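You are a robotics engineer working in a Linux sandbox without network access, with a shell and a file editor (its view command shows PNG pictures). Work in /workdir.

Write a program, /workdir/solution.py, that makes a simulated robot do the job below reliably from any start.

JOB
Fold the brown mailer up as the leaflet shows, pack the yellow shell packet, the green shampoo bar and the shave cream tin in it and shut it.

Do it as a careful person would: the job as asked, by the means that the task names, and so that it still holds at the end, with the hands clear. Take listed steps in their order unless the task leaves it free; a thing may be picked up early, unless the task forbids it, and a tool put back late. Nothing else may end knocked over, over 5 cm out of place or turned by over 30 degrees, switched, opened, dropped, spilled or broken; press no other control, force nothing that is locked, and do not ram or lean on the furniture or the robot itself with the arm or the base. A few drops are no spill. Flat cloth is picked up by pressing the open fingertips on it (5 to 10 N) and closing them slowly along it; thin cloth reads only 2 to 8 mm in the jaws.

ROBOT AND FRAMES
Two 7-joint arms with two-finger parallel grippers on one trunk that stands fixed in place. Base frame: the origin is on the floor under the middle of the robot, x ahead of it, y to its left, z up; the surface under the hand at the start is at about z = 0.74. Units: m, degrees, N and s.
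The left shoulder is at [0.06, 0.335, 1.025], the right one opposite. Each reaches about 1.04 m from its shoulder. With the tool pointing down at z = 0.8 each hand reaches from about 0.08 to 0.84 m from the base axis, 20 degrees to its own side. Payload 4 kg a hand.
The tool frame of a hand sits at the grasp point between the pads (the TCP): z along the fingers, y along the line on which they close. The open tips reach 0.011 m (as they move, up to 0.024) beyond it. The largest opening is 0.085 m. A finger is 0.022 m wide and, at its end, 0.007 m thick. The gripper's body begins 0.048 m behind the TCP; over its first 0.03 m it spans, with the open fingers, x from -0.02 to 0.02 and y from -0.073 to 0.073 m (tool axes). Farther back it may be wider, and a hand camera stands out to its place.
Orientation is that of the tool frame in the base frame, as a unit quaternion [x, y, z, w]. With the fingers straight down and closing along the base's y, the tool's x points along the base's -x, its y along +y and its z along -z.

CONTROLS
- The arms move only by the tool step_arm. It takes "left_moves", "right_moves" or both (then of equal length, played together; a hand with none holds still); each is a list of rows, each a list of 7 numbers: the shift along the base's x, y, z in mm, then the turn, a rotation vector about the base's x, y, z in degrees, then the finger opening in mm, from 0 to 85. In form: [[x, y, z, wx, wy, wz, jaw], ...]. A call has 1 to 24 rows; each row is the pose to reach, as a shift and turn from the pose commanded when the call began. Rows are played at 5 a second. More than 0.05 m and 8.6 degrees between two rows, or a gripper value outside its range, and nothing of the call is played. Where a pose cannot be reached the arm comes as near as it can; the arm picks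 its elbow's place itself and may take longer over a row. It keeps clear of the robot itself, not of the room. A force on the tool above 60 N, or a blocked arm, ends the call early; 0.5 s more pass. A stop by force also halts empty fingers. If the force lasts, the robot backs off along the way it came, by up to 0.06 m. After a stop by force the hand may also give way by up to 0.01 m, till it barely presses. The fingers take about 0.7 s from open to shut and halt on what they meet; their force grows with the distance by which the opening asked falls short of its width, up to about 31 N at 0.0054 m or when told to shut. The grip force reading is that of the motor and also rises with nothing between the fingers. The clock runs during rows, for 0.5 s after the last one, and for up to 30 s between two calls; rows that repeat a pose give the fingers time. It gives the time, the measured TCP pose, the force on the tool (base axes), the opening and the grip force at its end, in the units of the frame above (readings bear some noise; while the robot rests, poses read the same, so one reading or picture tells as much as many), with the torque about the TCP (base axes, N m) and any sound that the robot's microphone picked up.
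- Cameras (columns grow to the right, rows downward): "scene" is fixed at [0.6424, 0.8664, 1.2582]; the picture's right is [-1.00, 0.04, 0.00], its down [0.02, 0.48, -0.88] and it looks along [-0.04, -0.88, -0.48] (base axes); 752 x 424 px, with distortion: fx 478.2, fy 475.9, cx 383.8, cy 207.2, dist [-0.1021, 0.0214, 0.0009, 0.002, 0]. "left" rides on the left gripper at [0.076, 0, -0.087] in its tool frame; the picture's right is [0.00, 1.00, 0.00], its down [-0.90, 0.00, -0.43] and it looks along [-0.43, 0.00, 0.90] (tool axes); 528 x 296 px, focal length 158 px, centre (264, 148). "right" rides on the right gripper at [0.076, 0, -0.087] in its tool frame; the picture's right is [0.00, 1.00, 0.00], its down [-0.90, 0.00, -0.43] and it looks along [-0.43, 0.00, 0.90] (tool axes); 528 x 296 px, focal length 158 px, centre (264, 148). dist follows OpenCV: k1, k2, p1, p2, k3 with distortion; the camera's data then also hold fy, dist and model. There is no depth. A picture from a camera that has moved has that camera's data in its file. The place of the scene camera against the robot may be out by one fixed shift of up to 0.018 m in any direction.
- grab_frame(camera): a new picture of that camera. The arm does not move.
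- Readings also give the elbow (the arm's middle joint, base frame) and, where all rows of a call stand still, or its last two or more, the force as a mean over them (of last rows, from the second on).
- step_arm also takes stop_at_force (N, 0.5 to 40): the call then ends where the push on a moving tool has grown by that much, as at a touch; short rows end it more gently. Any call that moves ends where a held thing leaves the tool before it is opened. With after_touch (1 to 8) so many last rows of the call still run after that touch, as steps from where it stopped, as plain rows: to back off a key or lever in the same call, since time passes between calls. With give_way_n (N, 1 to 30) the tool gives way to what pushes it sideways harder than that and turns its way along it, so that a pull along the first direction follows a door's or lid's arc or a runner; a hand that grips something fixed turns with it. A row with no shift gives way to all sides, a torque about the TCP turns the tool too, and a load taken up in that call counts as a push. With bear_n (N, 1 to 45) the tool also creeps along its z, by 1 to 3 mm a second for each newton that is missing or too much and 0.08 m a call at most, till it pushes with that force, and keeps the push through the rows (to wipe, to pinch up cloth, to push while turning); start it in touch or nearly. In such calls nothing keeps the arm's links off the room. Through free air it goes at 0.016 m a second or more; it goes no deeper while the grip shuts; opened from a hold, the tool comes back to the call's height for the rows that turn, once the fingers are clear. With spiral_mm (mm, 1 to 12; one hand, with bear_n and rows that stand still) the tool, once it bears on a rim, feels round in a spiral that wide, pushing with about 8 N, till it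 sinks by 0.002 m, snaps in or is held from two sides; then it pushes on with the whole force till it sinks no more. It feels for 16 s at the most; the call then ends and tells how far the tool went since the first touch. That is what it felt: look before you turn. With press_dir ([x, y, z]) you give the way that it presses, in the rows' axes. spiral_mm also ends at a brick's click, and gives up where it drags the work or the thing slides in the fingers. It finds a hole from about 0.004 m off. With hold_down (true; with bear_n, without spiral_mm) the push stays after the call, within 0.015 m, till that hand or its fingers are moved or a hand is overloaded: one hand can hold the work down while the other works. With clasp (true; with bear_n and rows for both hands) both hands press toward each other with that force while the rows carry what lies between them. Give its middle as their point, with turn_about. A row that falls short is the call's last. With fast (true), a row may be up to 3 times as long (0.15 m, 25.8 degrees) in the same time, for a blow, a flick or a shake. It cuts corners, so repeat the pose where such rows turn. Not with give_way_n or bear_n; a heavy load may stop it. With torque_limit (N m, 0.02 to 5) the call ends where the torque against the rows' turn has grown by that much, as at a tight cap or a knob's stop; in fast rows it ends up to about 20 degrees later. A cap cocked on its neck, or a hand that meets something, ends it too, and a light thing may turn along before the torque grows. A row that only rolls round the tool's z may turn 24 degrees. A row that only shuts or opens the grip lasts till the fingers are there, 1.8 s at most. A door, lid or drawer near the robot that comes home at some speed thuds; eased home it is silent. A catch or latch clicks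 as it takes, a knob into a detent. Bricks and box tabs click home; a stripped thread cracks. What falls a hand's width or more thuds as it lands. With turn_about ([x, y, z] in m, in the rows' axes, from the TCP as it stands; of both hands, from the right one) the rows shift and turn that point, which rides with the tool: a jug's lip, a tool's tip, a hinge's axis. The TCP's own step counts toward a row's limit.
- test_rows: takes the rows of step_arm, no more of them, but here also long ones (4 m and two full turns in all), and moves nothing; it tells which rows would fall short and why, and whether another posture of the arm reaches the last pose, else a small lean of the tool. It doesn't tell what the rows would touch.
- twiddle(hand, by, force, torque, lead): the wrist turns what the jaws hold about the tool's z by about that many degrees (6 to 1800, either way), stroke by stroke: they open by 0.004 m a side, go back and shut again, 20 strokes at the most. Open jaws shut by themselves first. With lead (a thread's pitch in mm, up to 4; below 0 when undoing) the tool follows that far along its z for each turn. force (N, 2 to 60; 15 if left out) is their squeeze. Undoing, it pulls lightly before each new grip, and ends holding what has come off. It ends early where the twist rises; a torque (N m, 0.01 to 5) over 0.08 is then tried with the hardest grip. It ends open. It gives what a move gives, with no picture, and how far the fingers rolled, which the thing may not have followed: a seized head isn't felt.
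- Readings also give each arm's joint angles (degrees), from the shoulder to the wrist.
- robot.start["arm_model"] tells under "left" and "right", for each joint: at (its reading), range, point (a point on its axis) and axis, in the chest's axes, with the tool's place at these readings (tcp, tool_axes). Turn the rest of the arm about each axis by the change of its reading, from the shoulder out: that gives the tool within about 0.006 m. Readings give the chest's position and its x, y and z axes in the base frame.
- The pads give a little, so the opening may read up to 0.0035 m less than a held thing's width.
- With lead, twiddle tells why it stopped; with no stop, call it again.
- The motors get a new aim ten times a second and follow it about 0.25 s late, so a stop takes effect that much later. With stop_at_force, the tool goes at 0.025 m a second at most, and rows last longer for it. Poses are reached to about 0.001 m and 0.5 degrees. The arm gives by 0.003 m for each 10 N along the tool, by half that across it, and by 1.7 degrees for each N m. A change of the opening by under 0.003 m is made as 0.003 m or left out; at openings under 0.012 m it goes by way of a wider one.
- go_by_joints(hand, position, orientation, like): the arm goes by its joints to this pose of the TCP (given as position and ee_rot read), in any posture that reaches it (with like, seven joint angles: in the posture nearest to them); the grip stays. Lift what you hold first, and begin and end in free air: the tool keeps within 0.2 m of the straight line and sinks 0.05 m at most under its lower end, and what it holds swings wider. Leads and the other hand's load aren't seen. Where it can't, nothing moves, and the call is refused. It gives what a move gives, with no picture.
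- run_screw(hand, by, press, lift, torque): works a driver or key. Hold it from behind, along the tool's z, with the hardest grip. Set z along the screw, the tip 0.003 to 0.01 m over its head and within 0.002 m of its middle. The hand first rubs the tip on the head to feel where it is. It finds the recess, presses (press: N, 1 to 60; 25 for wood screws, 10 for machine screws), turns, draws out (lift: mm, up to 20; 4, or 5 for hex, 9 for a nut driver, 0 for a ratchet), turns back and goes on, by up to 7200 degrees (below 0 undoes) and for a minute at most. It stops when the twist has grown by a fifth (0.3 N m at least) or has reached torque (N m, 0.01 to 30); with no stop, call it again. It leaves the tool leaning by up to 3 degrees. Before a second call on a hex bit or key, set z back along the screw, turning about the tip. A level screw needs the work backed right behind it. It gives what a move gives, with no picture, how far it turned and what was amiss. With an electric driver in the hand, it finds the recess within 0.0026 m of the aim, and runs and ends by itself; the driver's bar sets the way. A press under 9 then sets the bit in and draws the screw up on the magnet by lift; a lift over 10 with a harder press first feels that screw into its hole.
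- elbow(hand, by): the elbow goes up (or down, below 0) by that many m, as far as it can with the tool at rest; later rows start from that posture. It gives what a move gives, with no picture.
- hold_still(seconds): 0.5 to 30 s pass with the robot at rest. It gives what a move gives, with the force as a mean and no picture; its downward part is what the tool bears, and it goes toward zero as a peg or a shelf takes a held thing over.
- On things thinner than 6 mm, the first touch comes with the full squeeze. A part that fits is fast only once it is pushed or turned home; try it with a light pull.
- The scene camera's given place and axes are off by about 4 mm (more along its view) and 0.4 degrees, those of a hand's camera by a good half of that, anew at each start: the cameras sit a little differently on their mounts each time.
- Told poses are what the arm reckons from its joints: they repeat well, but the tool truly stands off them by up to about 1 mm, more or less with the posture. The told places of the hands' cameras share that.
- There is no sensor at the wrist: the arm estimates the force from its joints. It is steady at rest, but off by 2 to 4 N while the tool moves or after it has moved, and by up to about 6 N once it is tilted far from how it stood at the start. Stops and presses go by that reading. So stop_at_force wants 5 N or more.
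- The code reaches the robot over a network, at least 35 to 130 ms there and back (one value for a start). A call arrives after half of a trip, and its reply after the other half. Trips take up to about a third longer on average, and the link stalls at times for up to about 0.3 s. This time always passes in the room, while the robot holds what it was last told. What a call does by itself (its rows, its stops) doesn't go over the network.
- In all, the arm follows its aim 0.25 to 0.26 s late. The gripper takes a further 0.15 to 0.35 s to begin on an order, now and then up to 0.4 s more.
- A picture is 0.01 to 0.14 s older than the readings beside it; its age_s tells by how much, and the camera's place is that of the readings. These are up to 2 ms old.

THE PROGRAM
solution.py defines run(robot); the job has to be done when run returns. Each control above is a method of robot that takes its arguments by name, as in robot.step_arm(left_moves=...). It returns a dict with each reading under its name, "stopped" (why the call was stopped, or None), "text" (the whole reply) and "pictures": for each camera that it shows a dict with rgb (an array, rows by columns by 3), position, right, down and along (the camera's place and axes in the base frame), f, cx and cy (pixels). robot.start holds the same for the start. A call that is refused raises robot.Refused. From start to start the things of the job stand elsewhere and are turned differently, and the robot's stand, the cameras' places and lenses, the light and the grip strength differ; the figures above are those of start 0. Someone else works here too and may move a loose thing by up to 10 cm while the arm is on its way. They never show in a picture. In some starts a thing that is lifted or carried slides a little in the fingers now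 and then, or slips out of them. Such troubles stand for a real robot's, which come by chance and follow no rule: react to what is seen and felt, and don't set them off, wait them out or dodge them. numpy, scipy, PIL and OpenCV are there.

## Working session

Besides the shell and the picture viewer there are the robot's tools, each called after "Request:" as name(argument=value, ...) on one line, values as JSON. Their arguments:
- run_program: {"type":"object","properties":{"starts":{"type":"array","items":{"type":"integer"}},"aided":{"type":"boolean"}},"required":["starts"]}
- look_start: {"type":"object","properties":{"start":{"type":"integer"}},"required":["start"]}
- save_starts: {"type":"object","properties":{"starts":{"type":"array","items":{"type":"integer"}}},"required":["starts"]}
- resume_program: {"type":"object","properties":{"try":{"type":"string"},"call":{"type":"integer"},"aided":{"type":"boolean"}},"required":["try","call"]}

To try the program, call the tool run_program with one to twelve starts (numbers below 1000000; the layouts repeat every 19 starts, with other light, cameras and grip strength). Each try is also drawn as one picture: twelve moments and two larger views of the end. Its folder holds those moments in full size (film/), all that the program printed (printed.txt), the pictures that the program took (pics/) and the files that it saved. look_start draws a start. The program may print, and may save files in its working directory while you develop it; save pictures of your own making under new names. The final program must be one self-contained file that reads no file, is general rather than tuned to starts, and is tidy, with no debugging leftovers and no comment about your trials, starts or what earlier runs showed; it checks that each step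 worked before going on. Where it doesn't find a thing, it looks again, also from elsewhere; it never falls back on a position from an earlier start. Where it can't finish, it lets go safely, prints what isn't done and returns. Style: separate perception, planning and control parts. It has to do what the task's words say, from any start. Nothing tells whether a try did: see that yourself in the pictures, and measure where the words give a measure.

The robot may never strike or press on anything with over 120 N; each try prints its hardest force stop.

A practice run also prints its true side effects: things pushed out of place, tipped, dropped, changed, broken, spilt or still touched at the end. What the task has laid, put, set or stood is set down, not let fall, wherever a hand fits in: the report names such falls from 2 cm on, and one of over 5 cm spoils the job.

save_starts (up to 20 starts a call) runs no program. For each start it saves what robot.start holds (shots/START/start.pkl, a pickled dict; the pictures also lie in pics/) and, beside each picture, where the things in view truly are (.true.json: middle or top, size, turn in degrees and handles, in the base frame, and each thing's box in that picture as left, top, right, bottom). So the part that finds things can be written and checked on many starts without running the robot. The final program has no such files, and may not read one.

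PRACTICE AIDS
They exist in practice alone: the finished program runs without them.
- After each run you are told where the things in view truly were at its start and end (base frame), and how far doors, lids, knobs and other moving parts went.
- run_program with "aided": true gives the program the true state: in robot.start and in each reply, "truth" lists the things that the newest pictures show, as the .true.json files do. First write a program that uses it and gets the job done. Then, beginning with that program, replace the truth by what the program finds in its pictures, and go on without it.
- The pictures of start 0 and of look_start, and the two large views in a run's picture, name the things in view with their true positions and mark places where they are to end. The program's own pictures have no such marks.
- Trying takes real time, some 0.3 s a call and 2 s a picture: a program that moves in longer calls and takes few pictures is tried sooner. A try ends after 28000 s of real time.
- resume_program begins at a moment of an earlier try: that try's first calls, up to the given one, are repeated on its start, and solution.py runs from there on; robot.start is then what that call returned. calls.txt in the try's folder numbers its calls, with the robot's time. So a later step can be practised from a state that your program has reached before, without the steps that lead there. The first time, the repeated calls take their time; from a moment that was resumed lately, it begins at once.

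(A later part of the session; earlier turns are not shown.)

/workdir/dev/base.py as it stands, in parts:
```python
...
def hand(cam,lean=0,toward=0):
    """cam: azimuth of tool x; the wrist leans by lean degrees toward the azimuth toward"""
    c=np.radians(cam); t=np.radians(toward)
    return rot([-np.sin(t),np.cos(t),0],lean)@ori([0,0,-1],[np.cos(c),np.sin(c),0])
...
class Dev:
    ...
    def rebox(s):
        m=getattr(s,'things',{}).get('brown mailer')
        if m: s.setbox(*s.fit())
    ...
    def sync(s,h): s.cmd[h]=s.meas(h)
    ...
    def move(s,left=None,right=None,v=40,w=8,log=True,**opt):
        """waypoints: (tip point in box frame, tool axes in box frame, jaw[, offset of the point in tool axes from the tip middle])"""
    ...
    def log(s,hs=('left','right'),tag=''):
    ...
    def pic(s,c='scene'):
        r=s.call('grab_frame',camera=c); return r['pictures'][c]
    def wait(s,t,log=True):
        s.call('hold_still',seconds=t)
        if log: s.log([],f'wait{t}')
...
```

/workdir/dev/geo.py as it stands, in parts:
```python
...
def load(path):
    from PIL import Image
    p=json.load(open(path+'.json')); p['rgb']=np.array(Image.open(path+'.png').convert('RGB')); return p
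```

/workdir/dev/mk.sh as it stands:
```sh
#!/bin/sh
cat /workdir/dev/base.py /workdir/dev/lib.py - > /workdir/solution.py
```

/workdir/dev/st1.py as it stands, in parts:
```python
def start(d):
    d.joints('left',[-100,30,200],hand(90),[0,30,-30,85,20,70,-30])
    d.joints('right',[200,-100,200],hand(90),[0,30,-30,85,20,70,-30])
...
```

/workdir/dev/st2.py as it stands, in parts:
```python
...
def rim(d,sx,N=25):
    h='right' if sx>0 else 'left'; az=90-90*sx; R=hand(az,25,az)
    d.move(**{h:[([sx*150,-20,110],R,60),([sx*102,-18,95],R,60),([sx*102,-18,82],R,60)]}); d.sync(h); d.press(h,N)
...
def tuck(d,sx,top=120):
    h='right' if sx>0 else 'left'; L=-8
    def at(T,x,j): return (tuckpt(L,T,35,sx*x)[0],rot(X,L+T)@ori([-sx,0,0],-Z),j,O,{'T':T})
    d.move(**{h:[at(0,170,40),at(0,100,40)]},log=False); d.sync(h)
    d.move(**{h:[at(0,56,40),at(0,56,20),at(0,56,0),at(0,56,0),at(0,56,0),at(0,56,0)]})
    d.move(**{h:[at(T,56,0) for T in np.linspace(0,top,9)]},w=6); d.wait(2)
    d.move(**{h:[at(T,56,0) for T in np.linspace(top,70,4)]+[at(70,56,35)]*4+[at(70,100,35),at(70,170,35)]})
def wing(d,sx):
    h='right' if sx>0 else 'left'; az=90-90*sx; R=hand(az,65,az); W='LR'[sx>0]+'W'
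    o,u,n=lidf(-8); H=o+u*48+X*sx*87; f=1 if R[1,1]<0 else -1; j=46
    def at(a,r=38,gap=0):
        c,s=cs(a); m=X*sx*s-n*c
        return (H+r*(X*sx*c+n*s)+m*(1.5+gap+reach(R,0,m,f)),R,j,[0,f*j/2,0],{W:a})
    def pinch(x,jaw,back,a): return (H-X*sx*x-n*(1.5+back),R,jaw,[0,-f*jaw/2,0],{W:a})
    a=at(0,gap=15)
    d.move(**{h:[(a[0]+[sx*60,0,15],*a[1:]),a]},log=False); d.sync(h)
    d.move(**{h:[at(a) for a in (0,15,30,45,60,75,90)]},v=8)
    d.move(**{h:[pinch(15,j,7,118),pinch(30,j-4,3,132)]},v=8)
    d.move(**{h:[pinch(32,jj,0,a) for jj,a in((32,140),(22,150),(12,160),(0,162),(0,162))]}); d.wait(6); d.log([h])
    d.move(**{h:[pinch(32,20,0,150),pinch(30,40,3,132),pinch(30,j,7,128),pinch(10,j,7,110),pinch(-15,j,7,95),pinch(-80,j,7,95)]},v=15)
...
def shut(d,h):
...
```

Request:
resume_program(try="037_start12", call=207, aided=true)

```text
start 12: the program ran to its end; ended at 515 s after 14 calls; force stops 0; side effects: none; picture: runs/038_start12/film.png
truly, at the start (base frame, m): brown mailer middle [0.478, 0.144, 0.741], turned -90.0 degrees; yellow shell packet middle [0.511, -0.252, 0.756], turned 84.0 degrees; brown mailer inside top [0.482, 0.144, 0.743], turned -90.0 degrees; green shampoo bar middle [0.591, -0.26, 0.756], turned 84.0 degrees; shave cream tin middle [0.67, -0.268, 0.756], turned 84.0 degrees; brown goods board middle [0.591, -0.26, 0.744], turned 84.0 degrees; brown mailer front wall middle [0.384, 0.145, 0.741], turned to 0.0 degrees (shut 90.0, open 0.0); brown mailer right front ear middle [0.384, 0.024, 0.741], turned to -0.0 degrees (shut 90.0, open 0.0); brown mailer right outer wall middle [0.477, 0.01, 0.741], turned to -0.0 degrees (shut 90.0, open 0.0); brown mailer back wall middle [0.573, 0.144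, 0.741], turned to -0.0 degrees (shut 90.0, open 0.0); brown mailer right inner wall middle [0.477, -0.067, 0.741], turned to 0.0 degrees (shut 90.0, open 0.0); brown mailer left front ear middle [0.386, 0.266, 0.741], turned to -0.0 degrees (shut 90.0, open 0.0); brown mailer left outer wall middle [0.479, 0.278, 0.741], turned to -0.0 degrees (shut 90.0, open 0.0); brown mailer right wall top middle [0.477, -0.028, 0.741], turned to 0.0 degrees (shut 90.0, open 0.0); brown mailer right back ear middle [0.571, 0.023, 0.741], turned to 0.0 degrees (shut 90.0, open 0.0); brown mailer left back ear middle [0.572, 0.265, 0.741], turned to 0.0 degrees (shut 90.0, open 0.0)
truly, at the end (base frame, m): brown mailer middle [0.453, 0.05, 0.742], turned -85.0 degrees; green shampoo bar middle [0.457, 0.05, 0.768], turned -177.0 degrees; brown mailer tuck flap middle [0.393, 0.044, 0.881], turned to 53.7 degrees (shut 90.0, open 0.0); brown mailer lid middle [0.467, 0.051, 0.85], turned to 48.0 degrees (shut 90.0, open 0.0); brown mailer front wall middle [0.394, 0.044, 0.777], turned to 89.8 degrees (shut 90.0, open 0.0); brown mailer left lid wing middle [0.46, 0.164, 0.854], turned to -9.6 degrees (shut 90.0, open 0.0); brown mailer left wall top middle [0.445, 0.144, 0.812], turned to 94.9 degrees (shut 90.0, open 0.0); brown mailer right wall top middle [0.462, -0.045, 0.812], turned to 94.9 degrees (shut 90.0, open 0.0); brown mailer right lid wing middle [0.481, -0.062, 0.854], turned to -9.9 degrees (shut 90.0, open 0.0); brown mailer left outer wall middle [0.444, 0.148, 0.777], turned to 89.6 degrees (shut 90.0, open 0.0); brown mailer back wall middle [0.511, 0.055, 0.777], turned to 91.0 degrees (shut 90.0, open 0.0); brown mailer right inner wall middle [0.461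, -0.041, 0.777], turned to 84.5 degrees (shut 90.0, open 0.0); brown mailer right outer wall middle [0.462, -0.049, 0.777], turned to 89.6 degrees (shut 90.0, open 0.0); brown goods board middle [0.591, -0.26, 0.744], turned 84.0 degrees
truly, parts that move: brown mailer front wall turns from 90 (shut) to 0 (open) degrees: 0 at the start, 0 to 89.8 on the way, 89.8 at the end; brown mailer right front ear turns from 90 (shut) to 0 (open) degrees: -0 at the start, -0 to 89.5 on the way, 89.5 at the end; brown mailer right outer wall turns from 90 (shut) to 0 (open) degrees: -0 at the start, -0 to 89.6 on the way, 89.6 at the end; brown mailer back wall turns from 90 (shut) to 0 (open) degrees: -0 at the start, -0 to 91.1 on the way, 91 at the end; brown mailer right inner wall turns from 90 (shut) to 0 (open) degrees: 0 at the start, 0 to 86.4 on the way, 84.5 at the end; brown mailer left front ear turns from 90 (shut) to 0 (open) degrees: -0 at the start, -0 to 89.5 on the way, 89.5 at the end; brown mailer left outer wall turns from 90 (shut) to 0 (open) degrees: -0 at the start, -0 to 89.6 on the way, 89.6 at the end; brown mailer right wall top turns from 90 (shut) to 0 (open) degrees: 0 at the start, 0 to 94.9 on the way, 94.9 at the end
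   ! stops so far: 5
#1 482s r: tip[199.9 39.7 229.9] F[-0.8 -1.2 -1.4] w62 box[0. 0.] -77.0/0 LO90 LI87 LT93 LFE90 LW1 B91 F89 RT93 T62 LID-3
   ! stops so far: 5
   ! stops so far: 5
#3 487s r: tip[0.1 43.6 181.1] F[0.2 -0.7 3.6] w63 box[0. 0.] -77.0/0 T94 LID10 LO90 LI87 LT93 LFE90 LW1 RT93 B91 RI86
   ! stops so far: 5
#4 488s r: tip[-0.2 5.7 164.] F[0.4 -1.7 3.] w38 box[0. 0.] -77.0/0 T100 LID25 LO90 LI87 LT93 LFE90 LW1 RT93 B91 F89
   ! stops so far: 5
#5 491s r: tip[0. -22.9 124.6] F[-2.5 -2.1 0.9] w41 box[3.7 11.5] -83.0/0 T97 LID50 LO90 LFE90 LI87 LT93 F89 LW-1 RT93 RFE90
   ! stops so far: 5
#6 494s r: tip[-0.4 -32.5 102.3] F[-1.5 0.7 0.8] w40 box[4.3 14.4] -83.0/0 T93 LID64 F89 LO90 LFE90 LI86 LW-9 LT94 RT93 RFE90 RW-9
   ! stops so far: 5
#7 495s r: tip[-0.1 -44.2 91.3] F[-1.7 -2.2 2.7] w46 box[5.6 11.] -83.0/0 T68 LID72 F89 LO90 LFE90 LW-14 LI85 LT95 RT95 RFE90 RW-14
   ! stops so far: 5
#8 497s r: tip[-0.5 -58.2 78.9] F[-1.2 -1.4 4.] w55 box[4.7 7.1] -83.0/0 T61 F89 LID84 LO90 LW-22 LFE90 LI84 LT95 RFE90 RT95 RI84
   ! stops so far: 5
#9 500s r: tip[-1.1 -54.4 73.4] F[-0. 0.4 14.5] w56 box[4.7 7.1] -83.0/0 T41 F90 LID86 LW-24 LO90 LFE90 LI84 LT95 RFE90 RT95 RI84
   ! stops so far: 5
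#10 502s r: tip[-0.1 -59.8 143.8] F[-1. -0.7 -1.3] w55 box[6.6 -2.5] -86.0/0 T51 LID51 LO90 LFE90 LI84 LT95 LW-10 F90 RW-10 RT95 RFE90
   ! stops so far: 5
#12 504s l: tip[-200.2 -21.2 130.3] F[0.5 0.8 0.3] w60 box[20.5 -8.8] -85.0/0 T54 LID48 F90 LW-10 LT95 RT95 RW-10 LO90 B91 RI84 RO90
#13 515s wait10 box[20.5 -8.8] -85.0/0 T54 LID48 F90 LW-10 LT95 RT95 RW-10 LO90 B91 RI84 RO90
```

View /workdir/runs/038_start12/film.png

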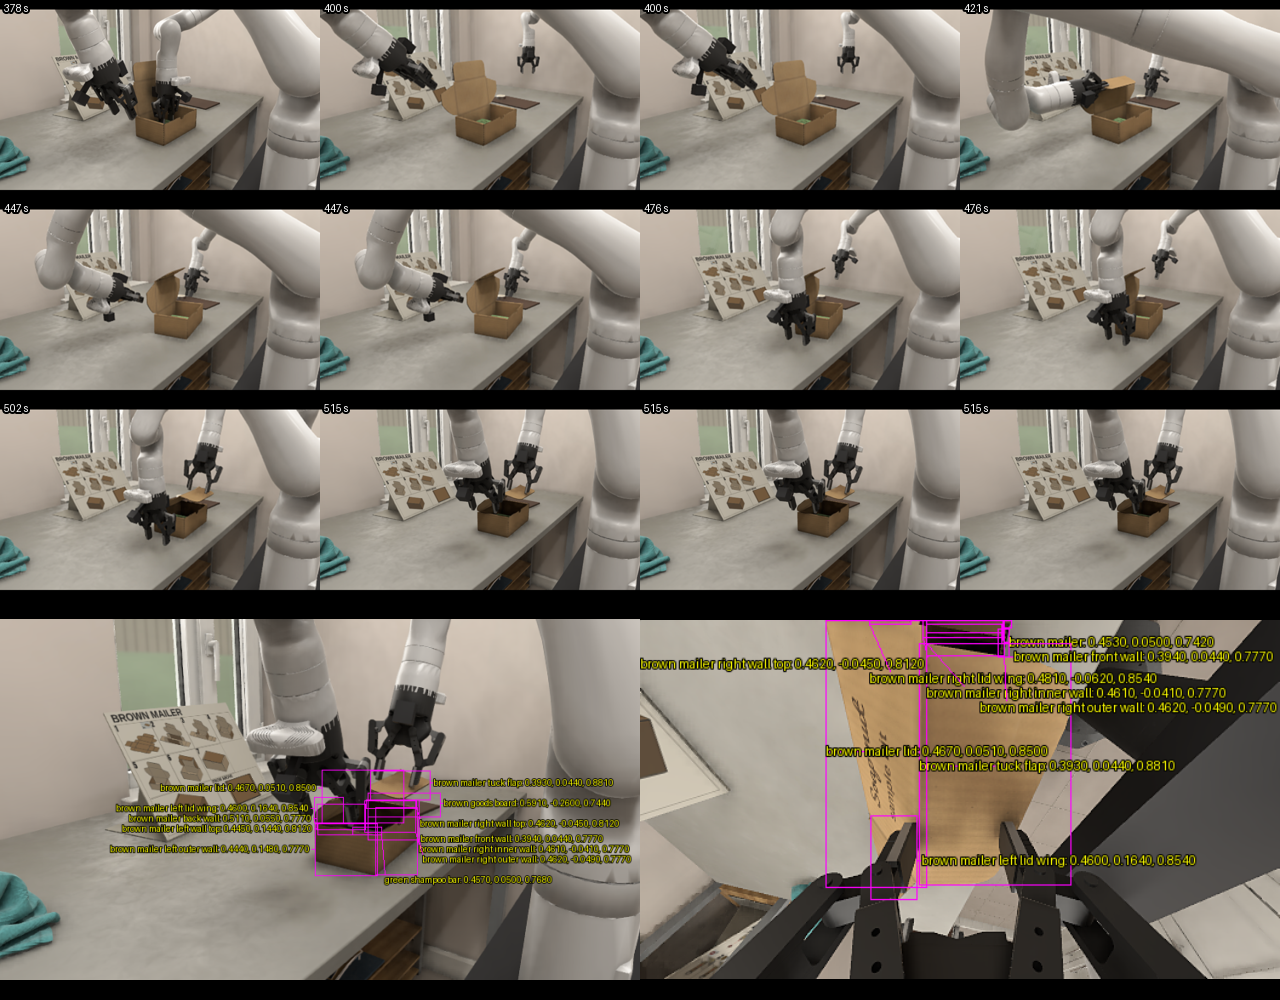

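```bash
cd /workdir; paste runs/037*/calls.txt runs/038*/calls.txt | sed -n '135,210p' | awk '{print $1,$2,$4,$6}' | paste - - - - 
```

```text
135 304.5 hold_still 304.5	136 307.4 step_arm 307.4	137 310.2 step_arm 310.2	138 313.1 step_arm 313.1
139 314.8 step_arm 314.8	140 316.0 step_arm 316.0	141 317.7 step_arm 317.7	142 318.6 step_arm 318.6
143 320.4 step_arm 320.4	144 323.0 step_arm 323.0	145 327.1 step_arm 327.1	146 329.1 step_arm 329.1
147 330.3 step_arm 330.3	148 333.9 step_arm 333.9	149 339.3 step_arm 339.3	150 341.3 step_arm 341.3
151 346.6 step_arm 346.6	152 347.6 step_arm 347.6	153 349.1 step_arm 349.1	154 354.5 step_arm 354.5
155 355.5 step_arm 355.5	156 357.2 step_arm 357.2	157 358.8 step_arm 358.8	158 361.0 step_arm 361.0
159 365.8 step_arm 365.8	160 366.7 step_arm 366.7	161 368.3 step_arm 368.3	162 373.9 step_arm 373.9
163 374.8 step_arm 374.8	164 376.4 step_arm 376.4	165 378.1 step_arm 378.1	166 380.2 step_arm 380.2
167 385.0 step_arm 385.0	168 385.9 step_arm 385.9	169 387.5 step_arm 387.5	170 393.0 step_arm 388.9
171 394.0 step_arm 389.9	172 395.3 step_arm 391.2	173 397.0 step_arm 392.6	174 398.9 step_arm 394.6
175 399.0 grab_frame 394.6	176 404.4 step_arm 400.0	177 408.6 step_arm 405.2	178 410.2 step_arm 406.7
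179 411.6 step_arm 408.5	180 413.3 step_arm 409.6	181 415.1 step_arm 411.0	182 417.3 step_arm 413.1
183 419.8 step_arm 415.8	184 425.2 step_arm 421.1	185 425.9 step_arm 421.9	186 428.4 hold_still 424.4
187 433.8 step_arm 430.0	188 437.8 step_arm 433.5	189 441.2 step_arm 436.9	190 443.2 step_arm 438.9
191 444.8 step_arm 440.5	192 451.3 hold_still 447.0	193 454.3 step_arm 450.0	194 454.3 grab_frame 450.0
195 455.8 step_arm 452.6	196 457.8 step_arm 454.5	197 459.3 step_arm 456.1	198 460.8 step_arm 458.6
199 461.9 step_arm 459.7	200 463.2 step_arm 461.1	201 464.6 step_arm 461.9	202 466.2 step_arm 462.9
203 469.5 step_arm 466.2	204 471.6 step_arm 468.3	205 473.6 step_arm 469.9	206 480.2 hold_still 476.4
207 483.1 step_arm 479.1	208 483.4 grab_frame 482.5	209 487.2 step_arm 484.5	210 488.7 step_arm 486.6
```

```bash
cd /workdir
python3 - <<'EOF'
s=open('dev/st2.py').read()
s=s.replace("((32,140),(22,150),(12,160),(0,162),(0,162))]}); d.wait(6); d.log([h])","((32,140),(22,150),(16,160),(12,162),(12,162))]}); d.wait(4)")
s=s.replace("def pinch(x,jaw,back,a): return (H-X*sx*x-n*(1.5+back),R,jaw","def pinch(x,jaw,back,a): return (H-X*sx*x-n*(1.5+back),R,jaw")
open('dev/st2.py','w').write(s)
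EOF
cat > /tmp/run.txt <<'EOF'
ASM=dict(F=89,B=89,LO=90,RO=90,LT=90,RT=90,LI=90,RI=90,LFE=90,RFE=90,LBE=90,RBE=90,LID=-7)
def run(robot):
    d=Dev(robot); Dev.Q=False
    d.exp.update(ASM)
    d.move(right=[([220,-30,130],hand(270),60),([240,-40,130],hand(180),60),([240,-40,130],hand(90),60),([220,-30,130],hand(0,25,0),60)],left=[([-220,30,200],hand(180,50,180),40)])
    rim(d,1); d.rebox(); tuck(d,-1); wing(d,-1)
    d.move(left=[([-200,-20,130],hand(180,25,180),60)],right=[([110,-18,95],hand(0,25,0),60),([200,-20,130],hand(0,25,0),60)])
    d.sync('right'); d.rebox(); rim(d,-1); d.rebox()
    d.move(right=[([220,50,140],hand(0,50,0),46)])
    wing(d,1); d.rebox()
    d.move(right=[([200,40,230],hand(0,30,0),62)])
    shut(d,'right'); d.pic('right')
    d.move(left=[([-110,-18,95],hand(180,25,180),60),([-200,-20,130],hand(180,25,180),60)]); d.wait(10); d.pic('scene')
EOF
cat dev/st1.py dev/st2.py /tmp/run.txt | dev/mk.sh
```

```text
(no output)
```

Request:
resume_program(try="036_start12", call=166, aided=true)

```text
start 12: the program ran to its end; ended at 494 s after 46 calls; force stops 0; side effects: none; picture: runs/039_start12/film.png
truly, at the start (base frame, m): brown mailer middle [0.478, 0.144, 0.741], turned -90.0 degrees; yellow shell packet middle [0.511, -0.252, 0.756], turned 84.0 degrees; brown mailer inside top [0.482, 0.144, 0.743], turned -90.0 degrees; green shampoo bar middle [0.591, -0.26, 0.756], turned 84.0 degrees; shave cream tin middle [0.67, -0.268, 0.756], turned 84.0 degrees; brown goods board middle [0.591, -0.26, 0.744], turned 84.0 degrees; brown mailer front wall middle [0.384, 0.145, 0.741], turned to 0.0 degrees (shut 90.0, open 0.0); brown mailer right front ear middle [0.384, 0.024, 0.741], turned to -0.0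 degrees (shut 90.0, open 0.0); brown mailer right outer wall middle [0.477, 0.01, 0.741], turned to -0.0 degrees (shut 90.0, open 0.0); brown mailer back wall middle [0.573, 0.144, 0.741], turned to -0.0 degrees (shut 90.0, open 0.0); brown mailer right inner wall middle [0.477, -0.067, 0.741], turned to 0.0 degrees (shut 90.0, open 0.0); brown mailer left front ear middle [0.386, 0.266, 0.741], turned to -0.0 degrees (shut 90.0, open 0.0); brown mailer left outer wall middle [0.479, 0.278, 0.741], turned to -0.0 degrees (shut 90.0, open 0.0); brown mailer right wall top middle [0.477, -0.028, 0.741], turned to 0.0 degrees (shut 90.0, open 0.0); brown mailer right back ear middle [0.571, 0.023, 0.741], turned to 0.0 degrees (shut 90.0, open 0.0); brown mailer left back ear middle [0.572, 0.265, 0.741], turned to 0.0 degrees (shut 90.0, open 0.0)
truly, at the end (base frame, m): brown mailer middle [0.471, 0.14, 0.741], turned -92.0 degrees; green shampoo bar middle [0.476, 0.14, 0.768], turned 178.0 degrees; shave cream tin middle [0.67, -0.268, 0.756], turned 84.0 degrees; brown mailer lid middle [0.472, 0.14, 0.81], turned to 91.2 degrees (shut 90.0, open 0.0); brown mailer front wall middle [0.412, 0.142, 0.777], turned to 89.3 degrees (shut 90.0, open 0.0); brown mailer tuck flap middle [0.415, 0.142, 0.776], turned to 88.4 degrees (shut 90.0, open 0.0); brown mailer right wall top middle [0.468, 0.045, 0.812], turned to 92.9 degrees (shut 90.0, open 0.0); brown mailer left wall top middle [0.474, 0.235, 0.812], turned to 92.8 degrees (shut 90.0, open 0.0); brown mailer right lid wing middle [0.47, 0.056, 0.784], turned to 97.6 degrees (shut 90.0, open 0.0); brown mailer left front ear middle [0.441, 0.236, 0.776], turned to 89.5 degrees (shut 90.0, open 0.0); brown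 mailer left outer wall middle [0.474, 0.238, 0.777], turned to 89.6 degrees (shut 90.0, open 0.0); brown mailer right inner wall middle [0.469, 0.049, 0.777], turned to 86.5 degrees (shut 90.0, open 0.0); brown mailer left inner wall middle [0.474, 0.231, 0.777], turned to 86.6 degrees (shut 90.0, open 0.0); brown mailer right outer wall middle [0.468, 0.041, 0.777], turned to 89.6 degrees (shut 90.0, open 0.0); brown mailer back wall middle [0.53, 0.138, 0.777], turned to 91.1 degrees (shut 90.0, open 0.0); teal t-shirt middle [0.711, 0.643, 0.772], its own corners (two of the hem, then the upper outer ends) [[0.715, 0.564, 0.741], [0.707, 0.636, 0.741], [0.809, 0.692, 0.741], [0.634, 0.588, 0.741]], the middle of its top edge [0.734, 0.727, 0.745], 20% lying open
truly, parts that move: brown mailer front wall turns from 90 (shut) to 0 (open) degrees: 0 at the start, 0 to 89.4 on the way, 89.3 at the end; brown mailer right front ear turns from 90 (shut) to 0 (open) degrees: -0 at the start, -0 to 90 on the way, 89.5 at the end; brown mailer right outer wall turns from 90 (shut) to 0 (open) degrees: -0 at the start, -0 to 90.3 on the way, 89.6 at the end; brown mailer back wall turns from 90 (shut) to 0 (open) degrees: -0 at the start, -0 to 91.1 on the way, 91.1 at the end; brown mailer right inner wall turns from 90 (shut) to 0 (open) degrees: 0 at the start, 0 to 86.5 on the way, 86.5 at the end; brown mailer left front ear turns from 90 (shut) to 0 (open) degrees: -0 at the start, -0 to 89.8 on the way, 89.5 at the end; brown mailer left outer wall turns from 90 (shut) to 0 (open) degrees: -0 at the start, -0 to 90.2 on the way, 89.6 at the end; brown mailer right wall top turns from 90 (shut) to 0 (open) degrees: 0 at the start, 0 to 93 on the way, 92.9 at the end
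E90 LFE90 LI87 RI86 T67
#21 437s l: tip[-102.2 -18.7 82.] F[0.2 0.1 1.6] w60 box[0. 0.] -92.0/0 LT93 LO90 LFE90 LI87 LW96 F89 RT93 LID-6 B90 RO90
#23 440s l: tip[-101.2 -17.3 70.1] F[-0.8 -2.8 23.3] w62 box[0. 0.] -92.0/0 LT93 LO90 LI87 LFE90 LW96 F89 RT93 B90 LID-6 RO90
#24 441s l: tip[-101.6 -18. 70.2] F[1.1 -1.9 25.1] w62 box[0. 0.] -92.0/0 LT93 LO90 LFE90 LI87 LW96 F89 RT93 B90 LID-6 RO90
#25 442s r: tip[219.2 49.7 140.1] F[0.7 -2.4 -3.5] w46 box[0. 0.] -92.0/0 LT93 LO90 LFE90 LI87 LW96 F89 B90 LID-6 RT93 T67
#27 447s r: tip[93.7 52.2 125.3] F[1.5 -1.6 -2.8] w46 box[0. 0.] -92.0/2 LT93 RW80 LO90 LFE90 LI87 LW96 RT93 RO90 RI86 RFE90
#28 449s r: tip[57. 50.4 119.2] F[0.9 -2.9 -1.5] w42 box[0. 0.] -92.0/1 RW135 LT93 LO90 LFE90 LI87 LW96 RT93 LID-5 RI86 RO90 T67
#29 451s r: tip[54. 62. 119.2] F[-0.8 -3.6 -1.7] w12 box[0. 0.] -92.0/0 RW168 LT93 LO90 LFE90 LI87 LW96 LID-6 RT93 T67 RI86 RO90
#30 455s wait4 box[0. 0.] -92.0/0 RW168 LT93 LO90 LFE90 LI87 LW96 LID-6 RT93 T67 RI86 RO90
#31 458s r: tip[166.6 52.2 118.3] F[-0.1 -2.9 -2.3] w46 box[0. 0.] -92.0/0 LT93 LO90 LFE90 LI87 LW96 RW98 RT93 F89 RO90 RI86 B90
#32 460s r: tip[199.8 40.7 229.8] F[0.1 -2.1 -2.6] w62 box[0. 0.] -92.0/0 LT93 LO90 LFE90 LI87 LW96 F89 B90 LID-6 RW98 T67 RT93
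#34 464s r: tip[0.2 43.9 179.4] F[1.4 -1.7 1.4] w62 box[0. 0.] -92.0/0 LT93 T98 LO90 LFE90 LI87 LW96 LID8 RW98 F89 B90 RT93
#35 466s r: tip[0.1 6.3 163.4] F[-0. 0.5 1.3] w39 box[0. 0.] -92.0/0 T103 LT93 LW96 LO90 LFE90 LI87 LID19 RW98 F89 B91 RT93
#36 468s r: tip[-0.3 -21.9 125.1] F[-0.1 -3. 2.4] w42 box[0. 0.] -92.0/0 T112 LT93 LW96 LO90 LFE90 LI87 LID44 RW98 F89 RT93 B91
#37 472s r: tip[0.3 -32.6 101.4] F[1. -3.4 2.] w41 box[0. 0.] -92.0/0 T112 LT93 LW96 LO90 LFE90 LI87 LID61 F89 RW98 RT93 RFE90
#38 474s r: tip[0. -43.1 89.2] F[0.6 -1.4 -0.8] w45 box[0. 0.] -92.0/0 LT93 T103 LW96 LO90 LFE90 LI87 LID72 F89 RW98 RT93 RFE90
#39 475s r: tip[0.3 -58.6 76.9] F[-0.3 0.1 0.4] w54 box[0. 0.] -92.0/0 LT93 LW96 T94 LO90 LFE90 LI87 F89 LID85 RW98 RT93 RFE90
#40 478s r: tip[-0.6 -52.9 65.] F[2.6 2.6 15.2] w56 box[0. 0.] -92.0/0 LT93 F89 T88 LW96 LO90 LFE90 LI87 LID91 RFE90 RW98 RT93
#41 481s r: tip[-0.1 -59.4 134.1] F[-1. -2.5 -2.3] w54 box[0. 0.] -92.0/0 LT93 LW96 LO90 LFE90 LI87 LID91 F89 T88 RT93 B91 RW98
   lost 1
#44 483s l: tip[-200.3 -20.5 130.7] F[-1.9 -0.9 0.6] w60 box[0. 0.] -92.0/0 LID91 F89 T88 RT93 LT93 RW98 LW96 LO90 RI86 RO90 LI87 B91
#45 494s wait10 box[0. 0.] -92.0/0 LID91 F89 T88 RT93 LT93 RW98 LW96 LO90 RI86 LI87 RO90 B91
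```

```bash
cd /workdir
grep -c heard runs/039*/printed.txt; ls runs/039*/pics; python3 -c "
from PIL import Image; import glob
f=sorted(glob.glob('/workdir/runs/039_start12/pics/*.png')); ims=[Image.open(x) for x in f]
W=sum(i.width for i in ims); o=Image.new('RGB',(W,424)); x=0
for i in ims: o.paste(i,(x,0)); x+=i.width
o.save('/workdir/tmp/a.png')"
```

```text
0
260_right.json
260_right.png
264_scene.json
264_scene.png
```

View /workdir/tmp/a.png

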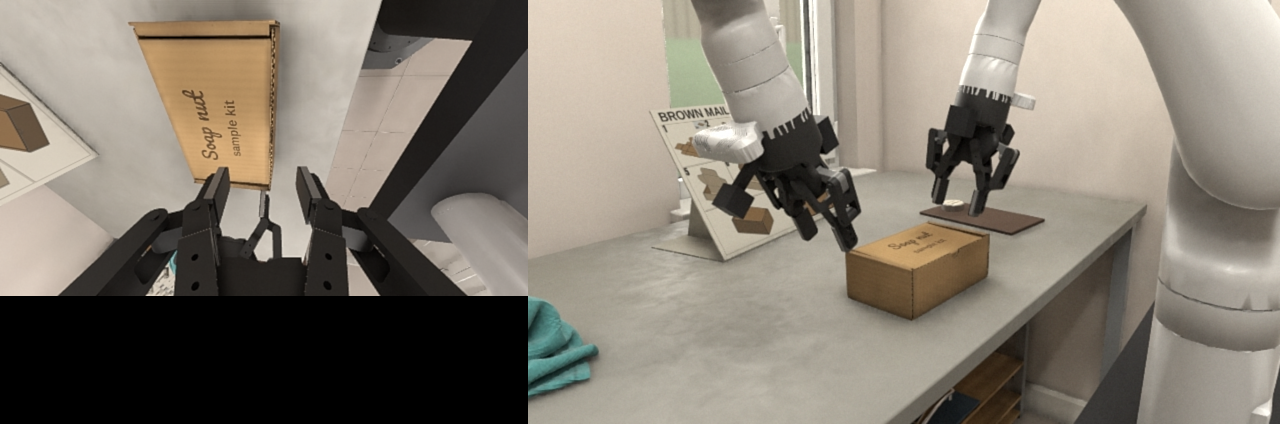

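```bash
cd /workdir; python3 -c "
from PIL import Image
o=Image.new('RGB',(1600,1125))
for s in range(19):
    i=Image.open(f'shots/{s}/pics/000_left.png').resize((400,225)); o.paste(i,(s%4*400,s//4*225))
o.save('tmp/a.png')
o=Image.new('RGB',(1600,1125))
for s in range(19):
    i=Image.open(f'shots/{s}/pics/000_scene.png').resize((400,225)); o.paste(i,(s%4*400,s//4*225))
o.save('tmp/b.png')
"; cat shots/3/pics/000_left.json; echo; cat shots/3/pics/000_scene.json; python3 -c "
import pickle; d=pickle.load(open('/workdir/shots/3/start.pkl','rb')); print([k for k in d]); print({k:v for k,v in d['pictures']['left'].items() if k!='rgb'}); print({k:v for k,v in d['pictures']['scene'].items() if k!='rgb'}); print(d['text'][:1500])"
```

```text
{"position": [0.3, 0.0229, 1.1284], "right": [0.0017, 1.0, -0.0022], "down": [0.9031, -0.0006, 0.4294], "along": [0.4294, -0.0027, -0.9031], "f": 158.2, "cx": 264.0, "cy": 148.0, "age_s": 0.027}
{"position": [-0.0202, 1.0992, 1.1325], "right": [-0.8662, -0.4996, 0.0], "down": [-0.1097, 0.1902, -0.9756], "along": [0.4874, -0.8451, -0.2196], "f": 538.0, "cx": 383.8, "cy": 207.2, "fy": 535.4, "dist": [-0.1021, 0.0214, 0.0009, 0.002, 0], "model": "radial", "age_s": 0.098}['stopped', 'text', 'time_s', 'left_position', 'left_ee_rot', 'left_wrist_force', 'left_wrist_torque', 'left_gripper_width', 'left_finger_force', 'left_joint angles', 'left_elbow', 'right_position', 'right_ee_rot', 'right_wrist_force', 'right_wrist_torque', 'right_gripper_width', 'right_finger_force', 'right_joint angles', 'right_elbow', 'chest position', 'chest axes', 'pictures', 'arm_model']
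{'position': array([0.3   , 0.0229, 1.1284]), 'right': array([ 0.0017,  1.    , -0.0022]), 'down': array([ 9.031e-01, -6.000e-04,  4.294e-01]), 'along': array([ 0.4294, -0.0027, -0.9031]), 'f': 158.2, 'cx': 264.0, 'cy': 148.0, 'age_s': 0.027}
{'position': array([-0.0202,  1.0992,  1.1325]), 'right': array([-0.8662, -0.4996,  0.    ]), 'down': array([-0.1097,  0.1902, -0.9756]), 'along': array([ 0.4874, -0.8451, -0.2196]), 'f': 538.0, 'cx': 383.8, 'cy': 207.2, 'fy': 535.4, 'dist': array([-0.1021,  0.0214,  0.0009,  0.002 ,  0.    ]), 'model': 'radial', 'age_s': 0.098}
time_s: 0.0
left_position: [0.3751, 0.0218, 1.0409]
left_ee_rot: [0.001, 1.0, -0.001, -0.001]
left_wrist_force: [0.0, 0.0, 0.0]
left_wrist_torque: [0.0, 0.0, 0.0]
left_gripper_width: 0.0851
left_finger_force: 0.1
left_joint angles: [41.4, 18.9, -3.9, 84.5, 1.2, 76.7, 134.8]
left_elbow: [0.1652, 0.2442, 1.423]
right_position: [0.5009, -0.3649, 1.0]
right_ee_rot: [-0.001, 1.0, 0.0, 0.0]
right_wrist_force: [0.0, 0.0, 0.0]
right_wrist_torque: [0.0, 0.0, 0.0]
right_gripper_width: 0.0851
right_finger_force: 0.0
right_joint angles: [34.8, 28.5, 61.0, 91.4, -25.6, 75.3, -150.2]
right_elbow: [0.234, -0.2189, 1.3919]
chest position: [0.0, 0.0001, 1.025]
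chest axes: [[1.0, 0.0004, 0.0], [-0.0004, 1.0, 0.0], [0.0, 0.0, 1.0]]
```

View /workdir/tmp/a.png

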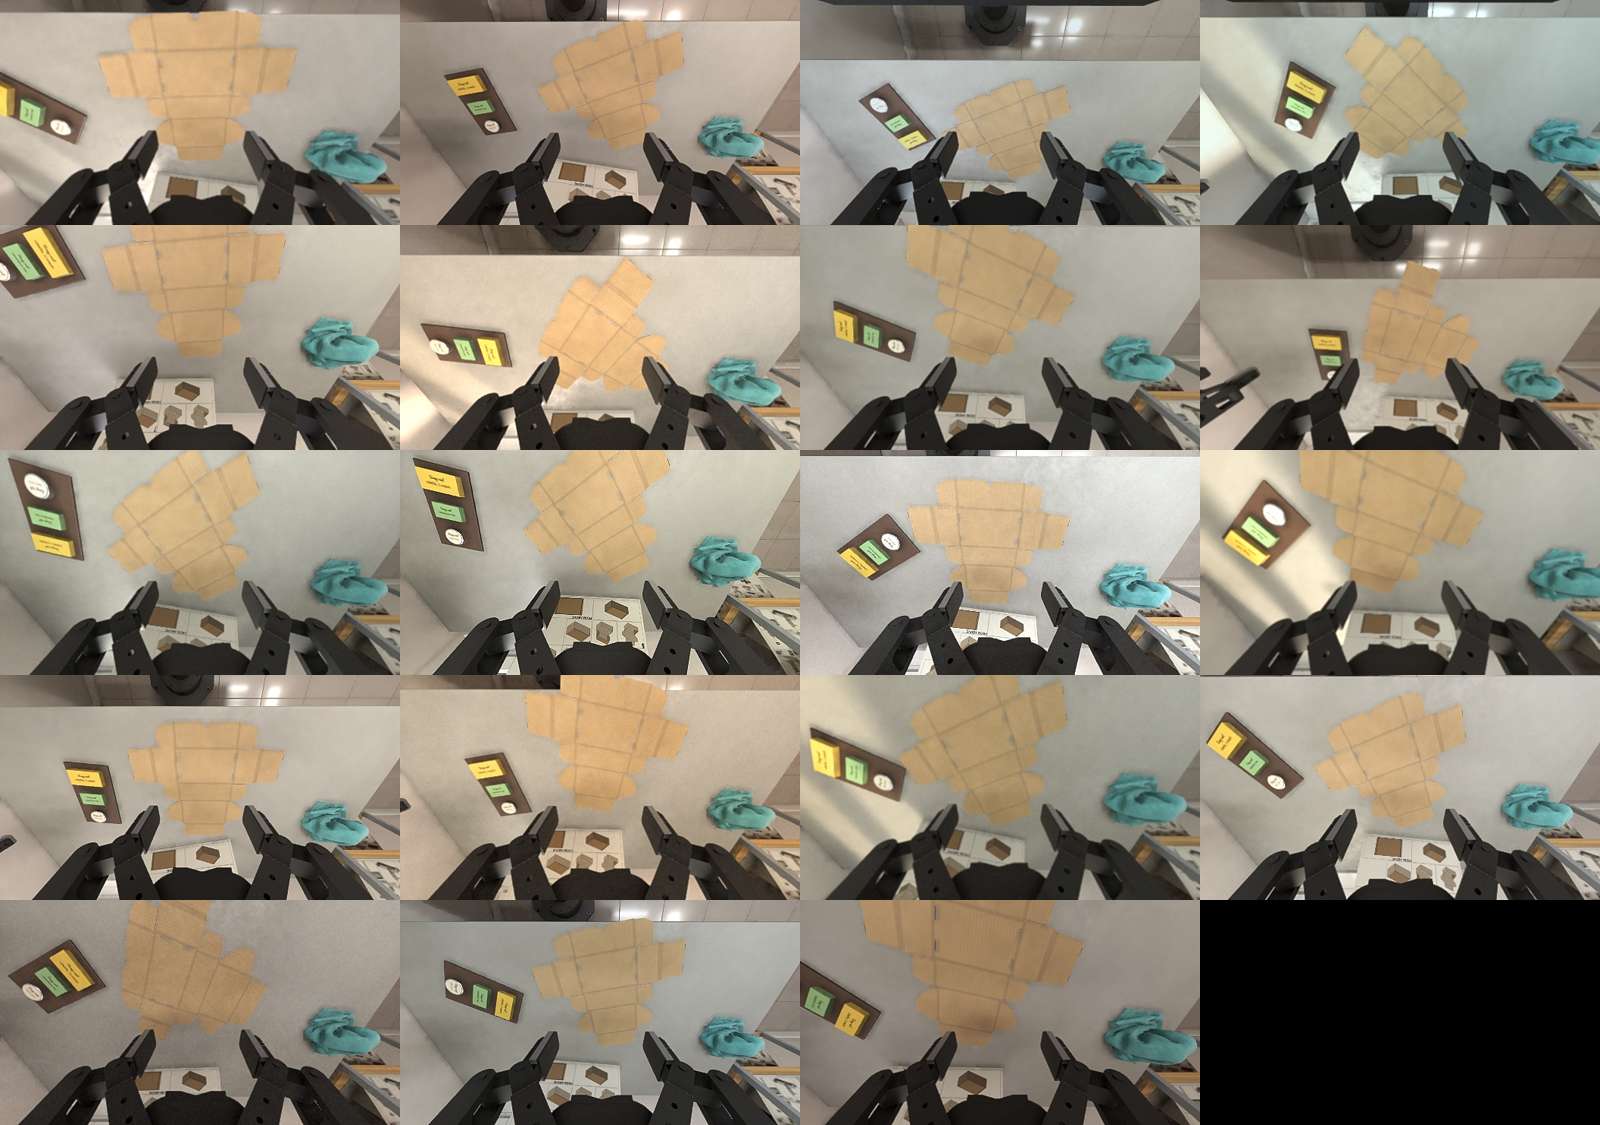

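View /workdir/tmp/b.png

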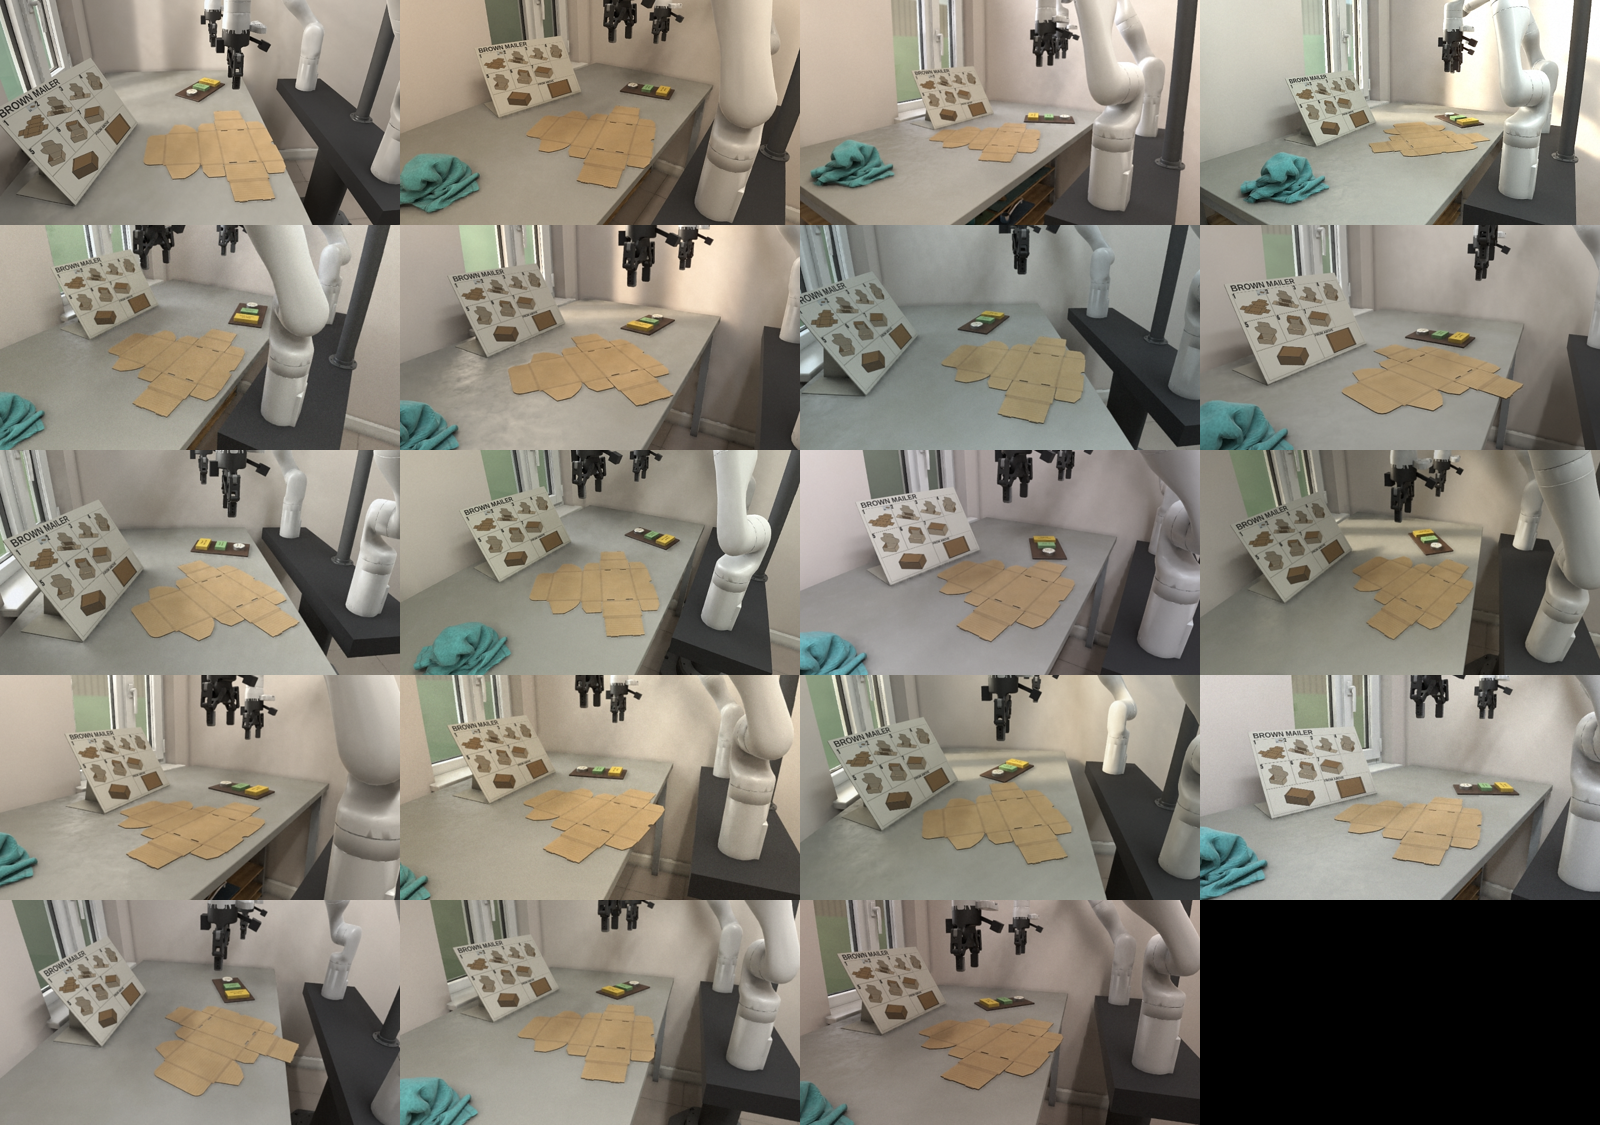

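```bash
cd /workdir; cat > dev/colstat.py <<'EOF'
import pickle,json,numpy as np
np.set_printoptions(precision=2,suppress=True,linewidth=220)
def proj(p,P):
    c=(np.array(P)-p['position'])@np.c_[p['right'],p['down'],p['along']]; return c[:,:2]/c[:,2:]*p['f']+[p['cx']-.5,p['cy']-.5]
def samp(p,P):
    uv=np.round(proj(p,P)).astype(int); ok=(uv[:,0]>=0)&(uv[:,0]<528)&(uv[:,1]>=0)&(uv[:,1]<165)
    return np.median(p['rgb'][uv[ok,1],uv[ok,0]].astype(float),0) if ok.sum()>3 else np.full(3,np.nan)
for s in range(19):
    d=pickle.load(open(f'shots/{s}/start.pkl','rb')); T={t['name']:t for t in json.load(open(f'shots/{s}/pics/000_scene.true.json'))['things']}
    def pts(n,xs,ys,z):
        t=T[n]; a=np.radians(t['yaw']); return [[t['centre'][0]+x*np.cos(a)-y*np.sin(a),t['centre'][1]+x*np.sin(a)+y*np.cos(a),z] for x in xs for y in ys]
    out=[]
    for cam in ('left','right'):
        p=d['pictures'][cam]; g=np.linspace(-1,1,9)
        tab=samp(p,pts('brown mailer',np.r_[-.2+g*.02,.2+g*.02],np.r_[.12+g*.02,-.1+g*.01],.74))
        def f(c): r=c/tab; return f'{np.log(r[0]/r[1]):5.2f}{np.log(r[1]/r[2]):5.2f}{r[1]:5.2f}'
        if cam=='left': out+=[str(tab),'card',f(samp(p,pts('brown mailer',g*.08,g*.05,.743)))]
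        else: out+=[str(tab),'yel',f(samp(p,pts('yellow shell packet',g*.04,g*.02,.765))),'grn',f(samp(p,pts('green shampoo bar',g*.03,g*.018,.764))),'tin',f(samp(p,pts('shave cream tin',g*.015,g*.015,.764))),'brd',f(samp(p,pts('brown goods board',[-.062,.062],g*.1,.748)))]
    print(s,*out)
print(json.dumps(json.load(open('shots/12/pics/000_scene.true.json'))['things'][:8])[:2500])
EOF
python3 dev/colstat.py
```

```text
0 [196.5 187.  174. ] card  0.15 0.24 0.97 [175. 164. 149.] yel  0.14 0.68 1.10 grn -0.19 0.25 1.12 tin  0.00 0.02 1.35 brd  0.17 0.06 0.50
1 [177. 160. 149.] card  0.12 0.24 1.00 [150. 139. 126.] yel  0.14 0.70 1.13 grn -0.22 0.28 1.11 tin  0.02 0.03 1.29 brd  0.18 0.04 0.45
2 [179.  183.  179.5] card  0.15 0.21 0.92 [181. 171. 162.] yel  0.09 0.50 1.25 grn -0.20 0.23 1.24 tin -0.01-0.00 1.42 brd  0.15 0.05 0.59
3 [173. 181. 170.] card  0.15 0.22 0.94 [174. 167. 150.] yel  0.15 0.63 1.16 grn -0.18 0.30 1.32 tin -0.00 0.00 1.46 brd  0.22 0.13 0.52
4 [176. 167. 155.] card  0.15 0.24 1.01 [155. 146. 133.] yel  0.11 0.58 1.34 grn -0.22 0.25 1.26 tin  0.00 0.03 1.47 brd  0.14 0.07 0.55
5 [224. 209. 187.] card  0.15 0.24 0.94 [184. 176. 160.] yel  0.10 0.60 1.26 grn -0.17 0.24 1.25 tin -0.00 0.06 1.39 brd  0.16 0.09 0.54
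6 [166. 164. 153.] card  0.15 0.24 0.98 [166. 162. 153.] yel  0.13 0.64 1.21 grn -0.21 0.24 1.20 tin   nan  nan  nan brd  0.14 0.06 0.56
7 [168. 161. 147.] card  0.16 0.25 0.95 [219. 211. 197.] yel  0.10 0.62 1.05 grn   nan  nan  nan tin   nan  nan  nan brd  0.11 0.16 0.50
8 [191.  188.5 174. ] card  0.14 0.21 0.98 [147.5 145.  136. ] yel  0.10 0.57 1.22 grn -0.21 0.27 1.21 tin -0.00-0.00 1.43 brd  0.15 0.08 0.55
9 [186. 182. 167.] card  0.15 0.22 1.02 [158. 155. 146.] yel  0.14 0.64 1.23 grn -0.21 0.27 1.15 tin  0.02 0.03 1.39 brd  0.18 0.03 0.54
10 [201.5 201.  195. ] card  0.16 0.22 0.93 [205.5 189.5 180. ] yel  0.14 0.73 1.04 grn -0.21 0.28 1.09 tin -0.08 0.02 1.34 brd  0.19 0.11 0.45
11 [179. 175. 157.] card  0.15 0.23 0.96 [148. 145. 131.] yel  0.16 0.68 1.36 grn -0.19 0.29 1.57 tin -0.02-0.03 1.75 brd  0.22 0.16 0.61
12 [185. 176. 162.] card  0.15 0.23 0.99 [149. 142. 133.] yel  0.13 0.66 1.27 grn -0.21 0.26 1.21 tin  0.01 0.03 1.42 brd  0.14 0.06 0.55
13 [199. 185. 162.] card  0.15 0.23 0.95 [171.5 155.  133.5] yel  0.08 0.56 1.23 grn -0.20 0.23 1.14 tin   nan  nan  nan brd  0.12 0.04 0.55Traceback (most recent call last):
  File "/workdir/dev/colstat.py", line 18, in <module>
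    else: out+=[str(tab),'yel',f(samp(p,pts('yellow shell packet',g*.04,g*.02,.765))),'grn',f(samp(p,pts('green shampoo bar',g*.03,g*.018,.764))),'tin',f(samp(p,pts('shave cream tin',g*.015,g*.015,.764))),'brd',f(samp(p,pts('brown goods board',[-.062,.062],g*.1,.748)))]
                                                                                                                                                                                                                            ~~~^^^^^^^^^^^^^^^^^^^^^^^^^^^^^^^^^^^^^^^^^^^^
  File "/workdir/dev/colstat.py", line 11, in pts
    t=T[n]; a=np.radians(t['yaw']); return [[t['centre'][0]+x*np.cos(a)-y*np.sin(a),t['centre'][1]+x*np.sin(a)+y*np.cos(a),z] for x in xs for y in ys]
      ~^^^
KeyError: 'brown goods board'
```

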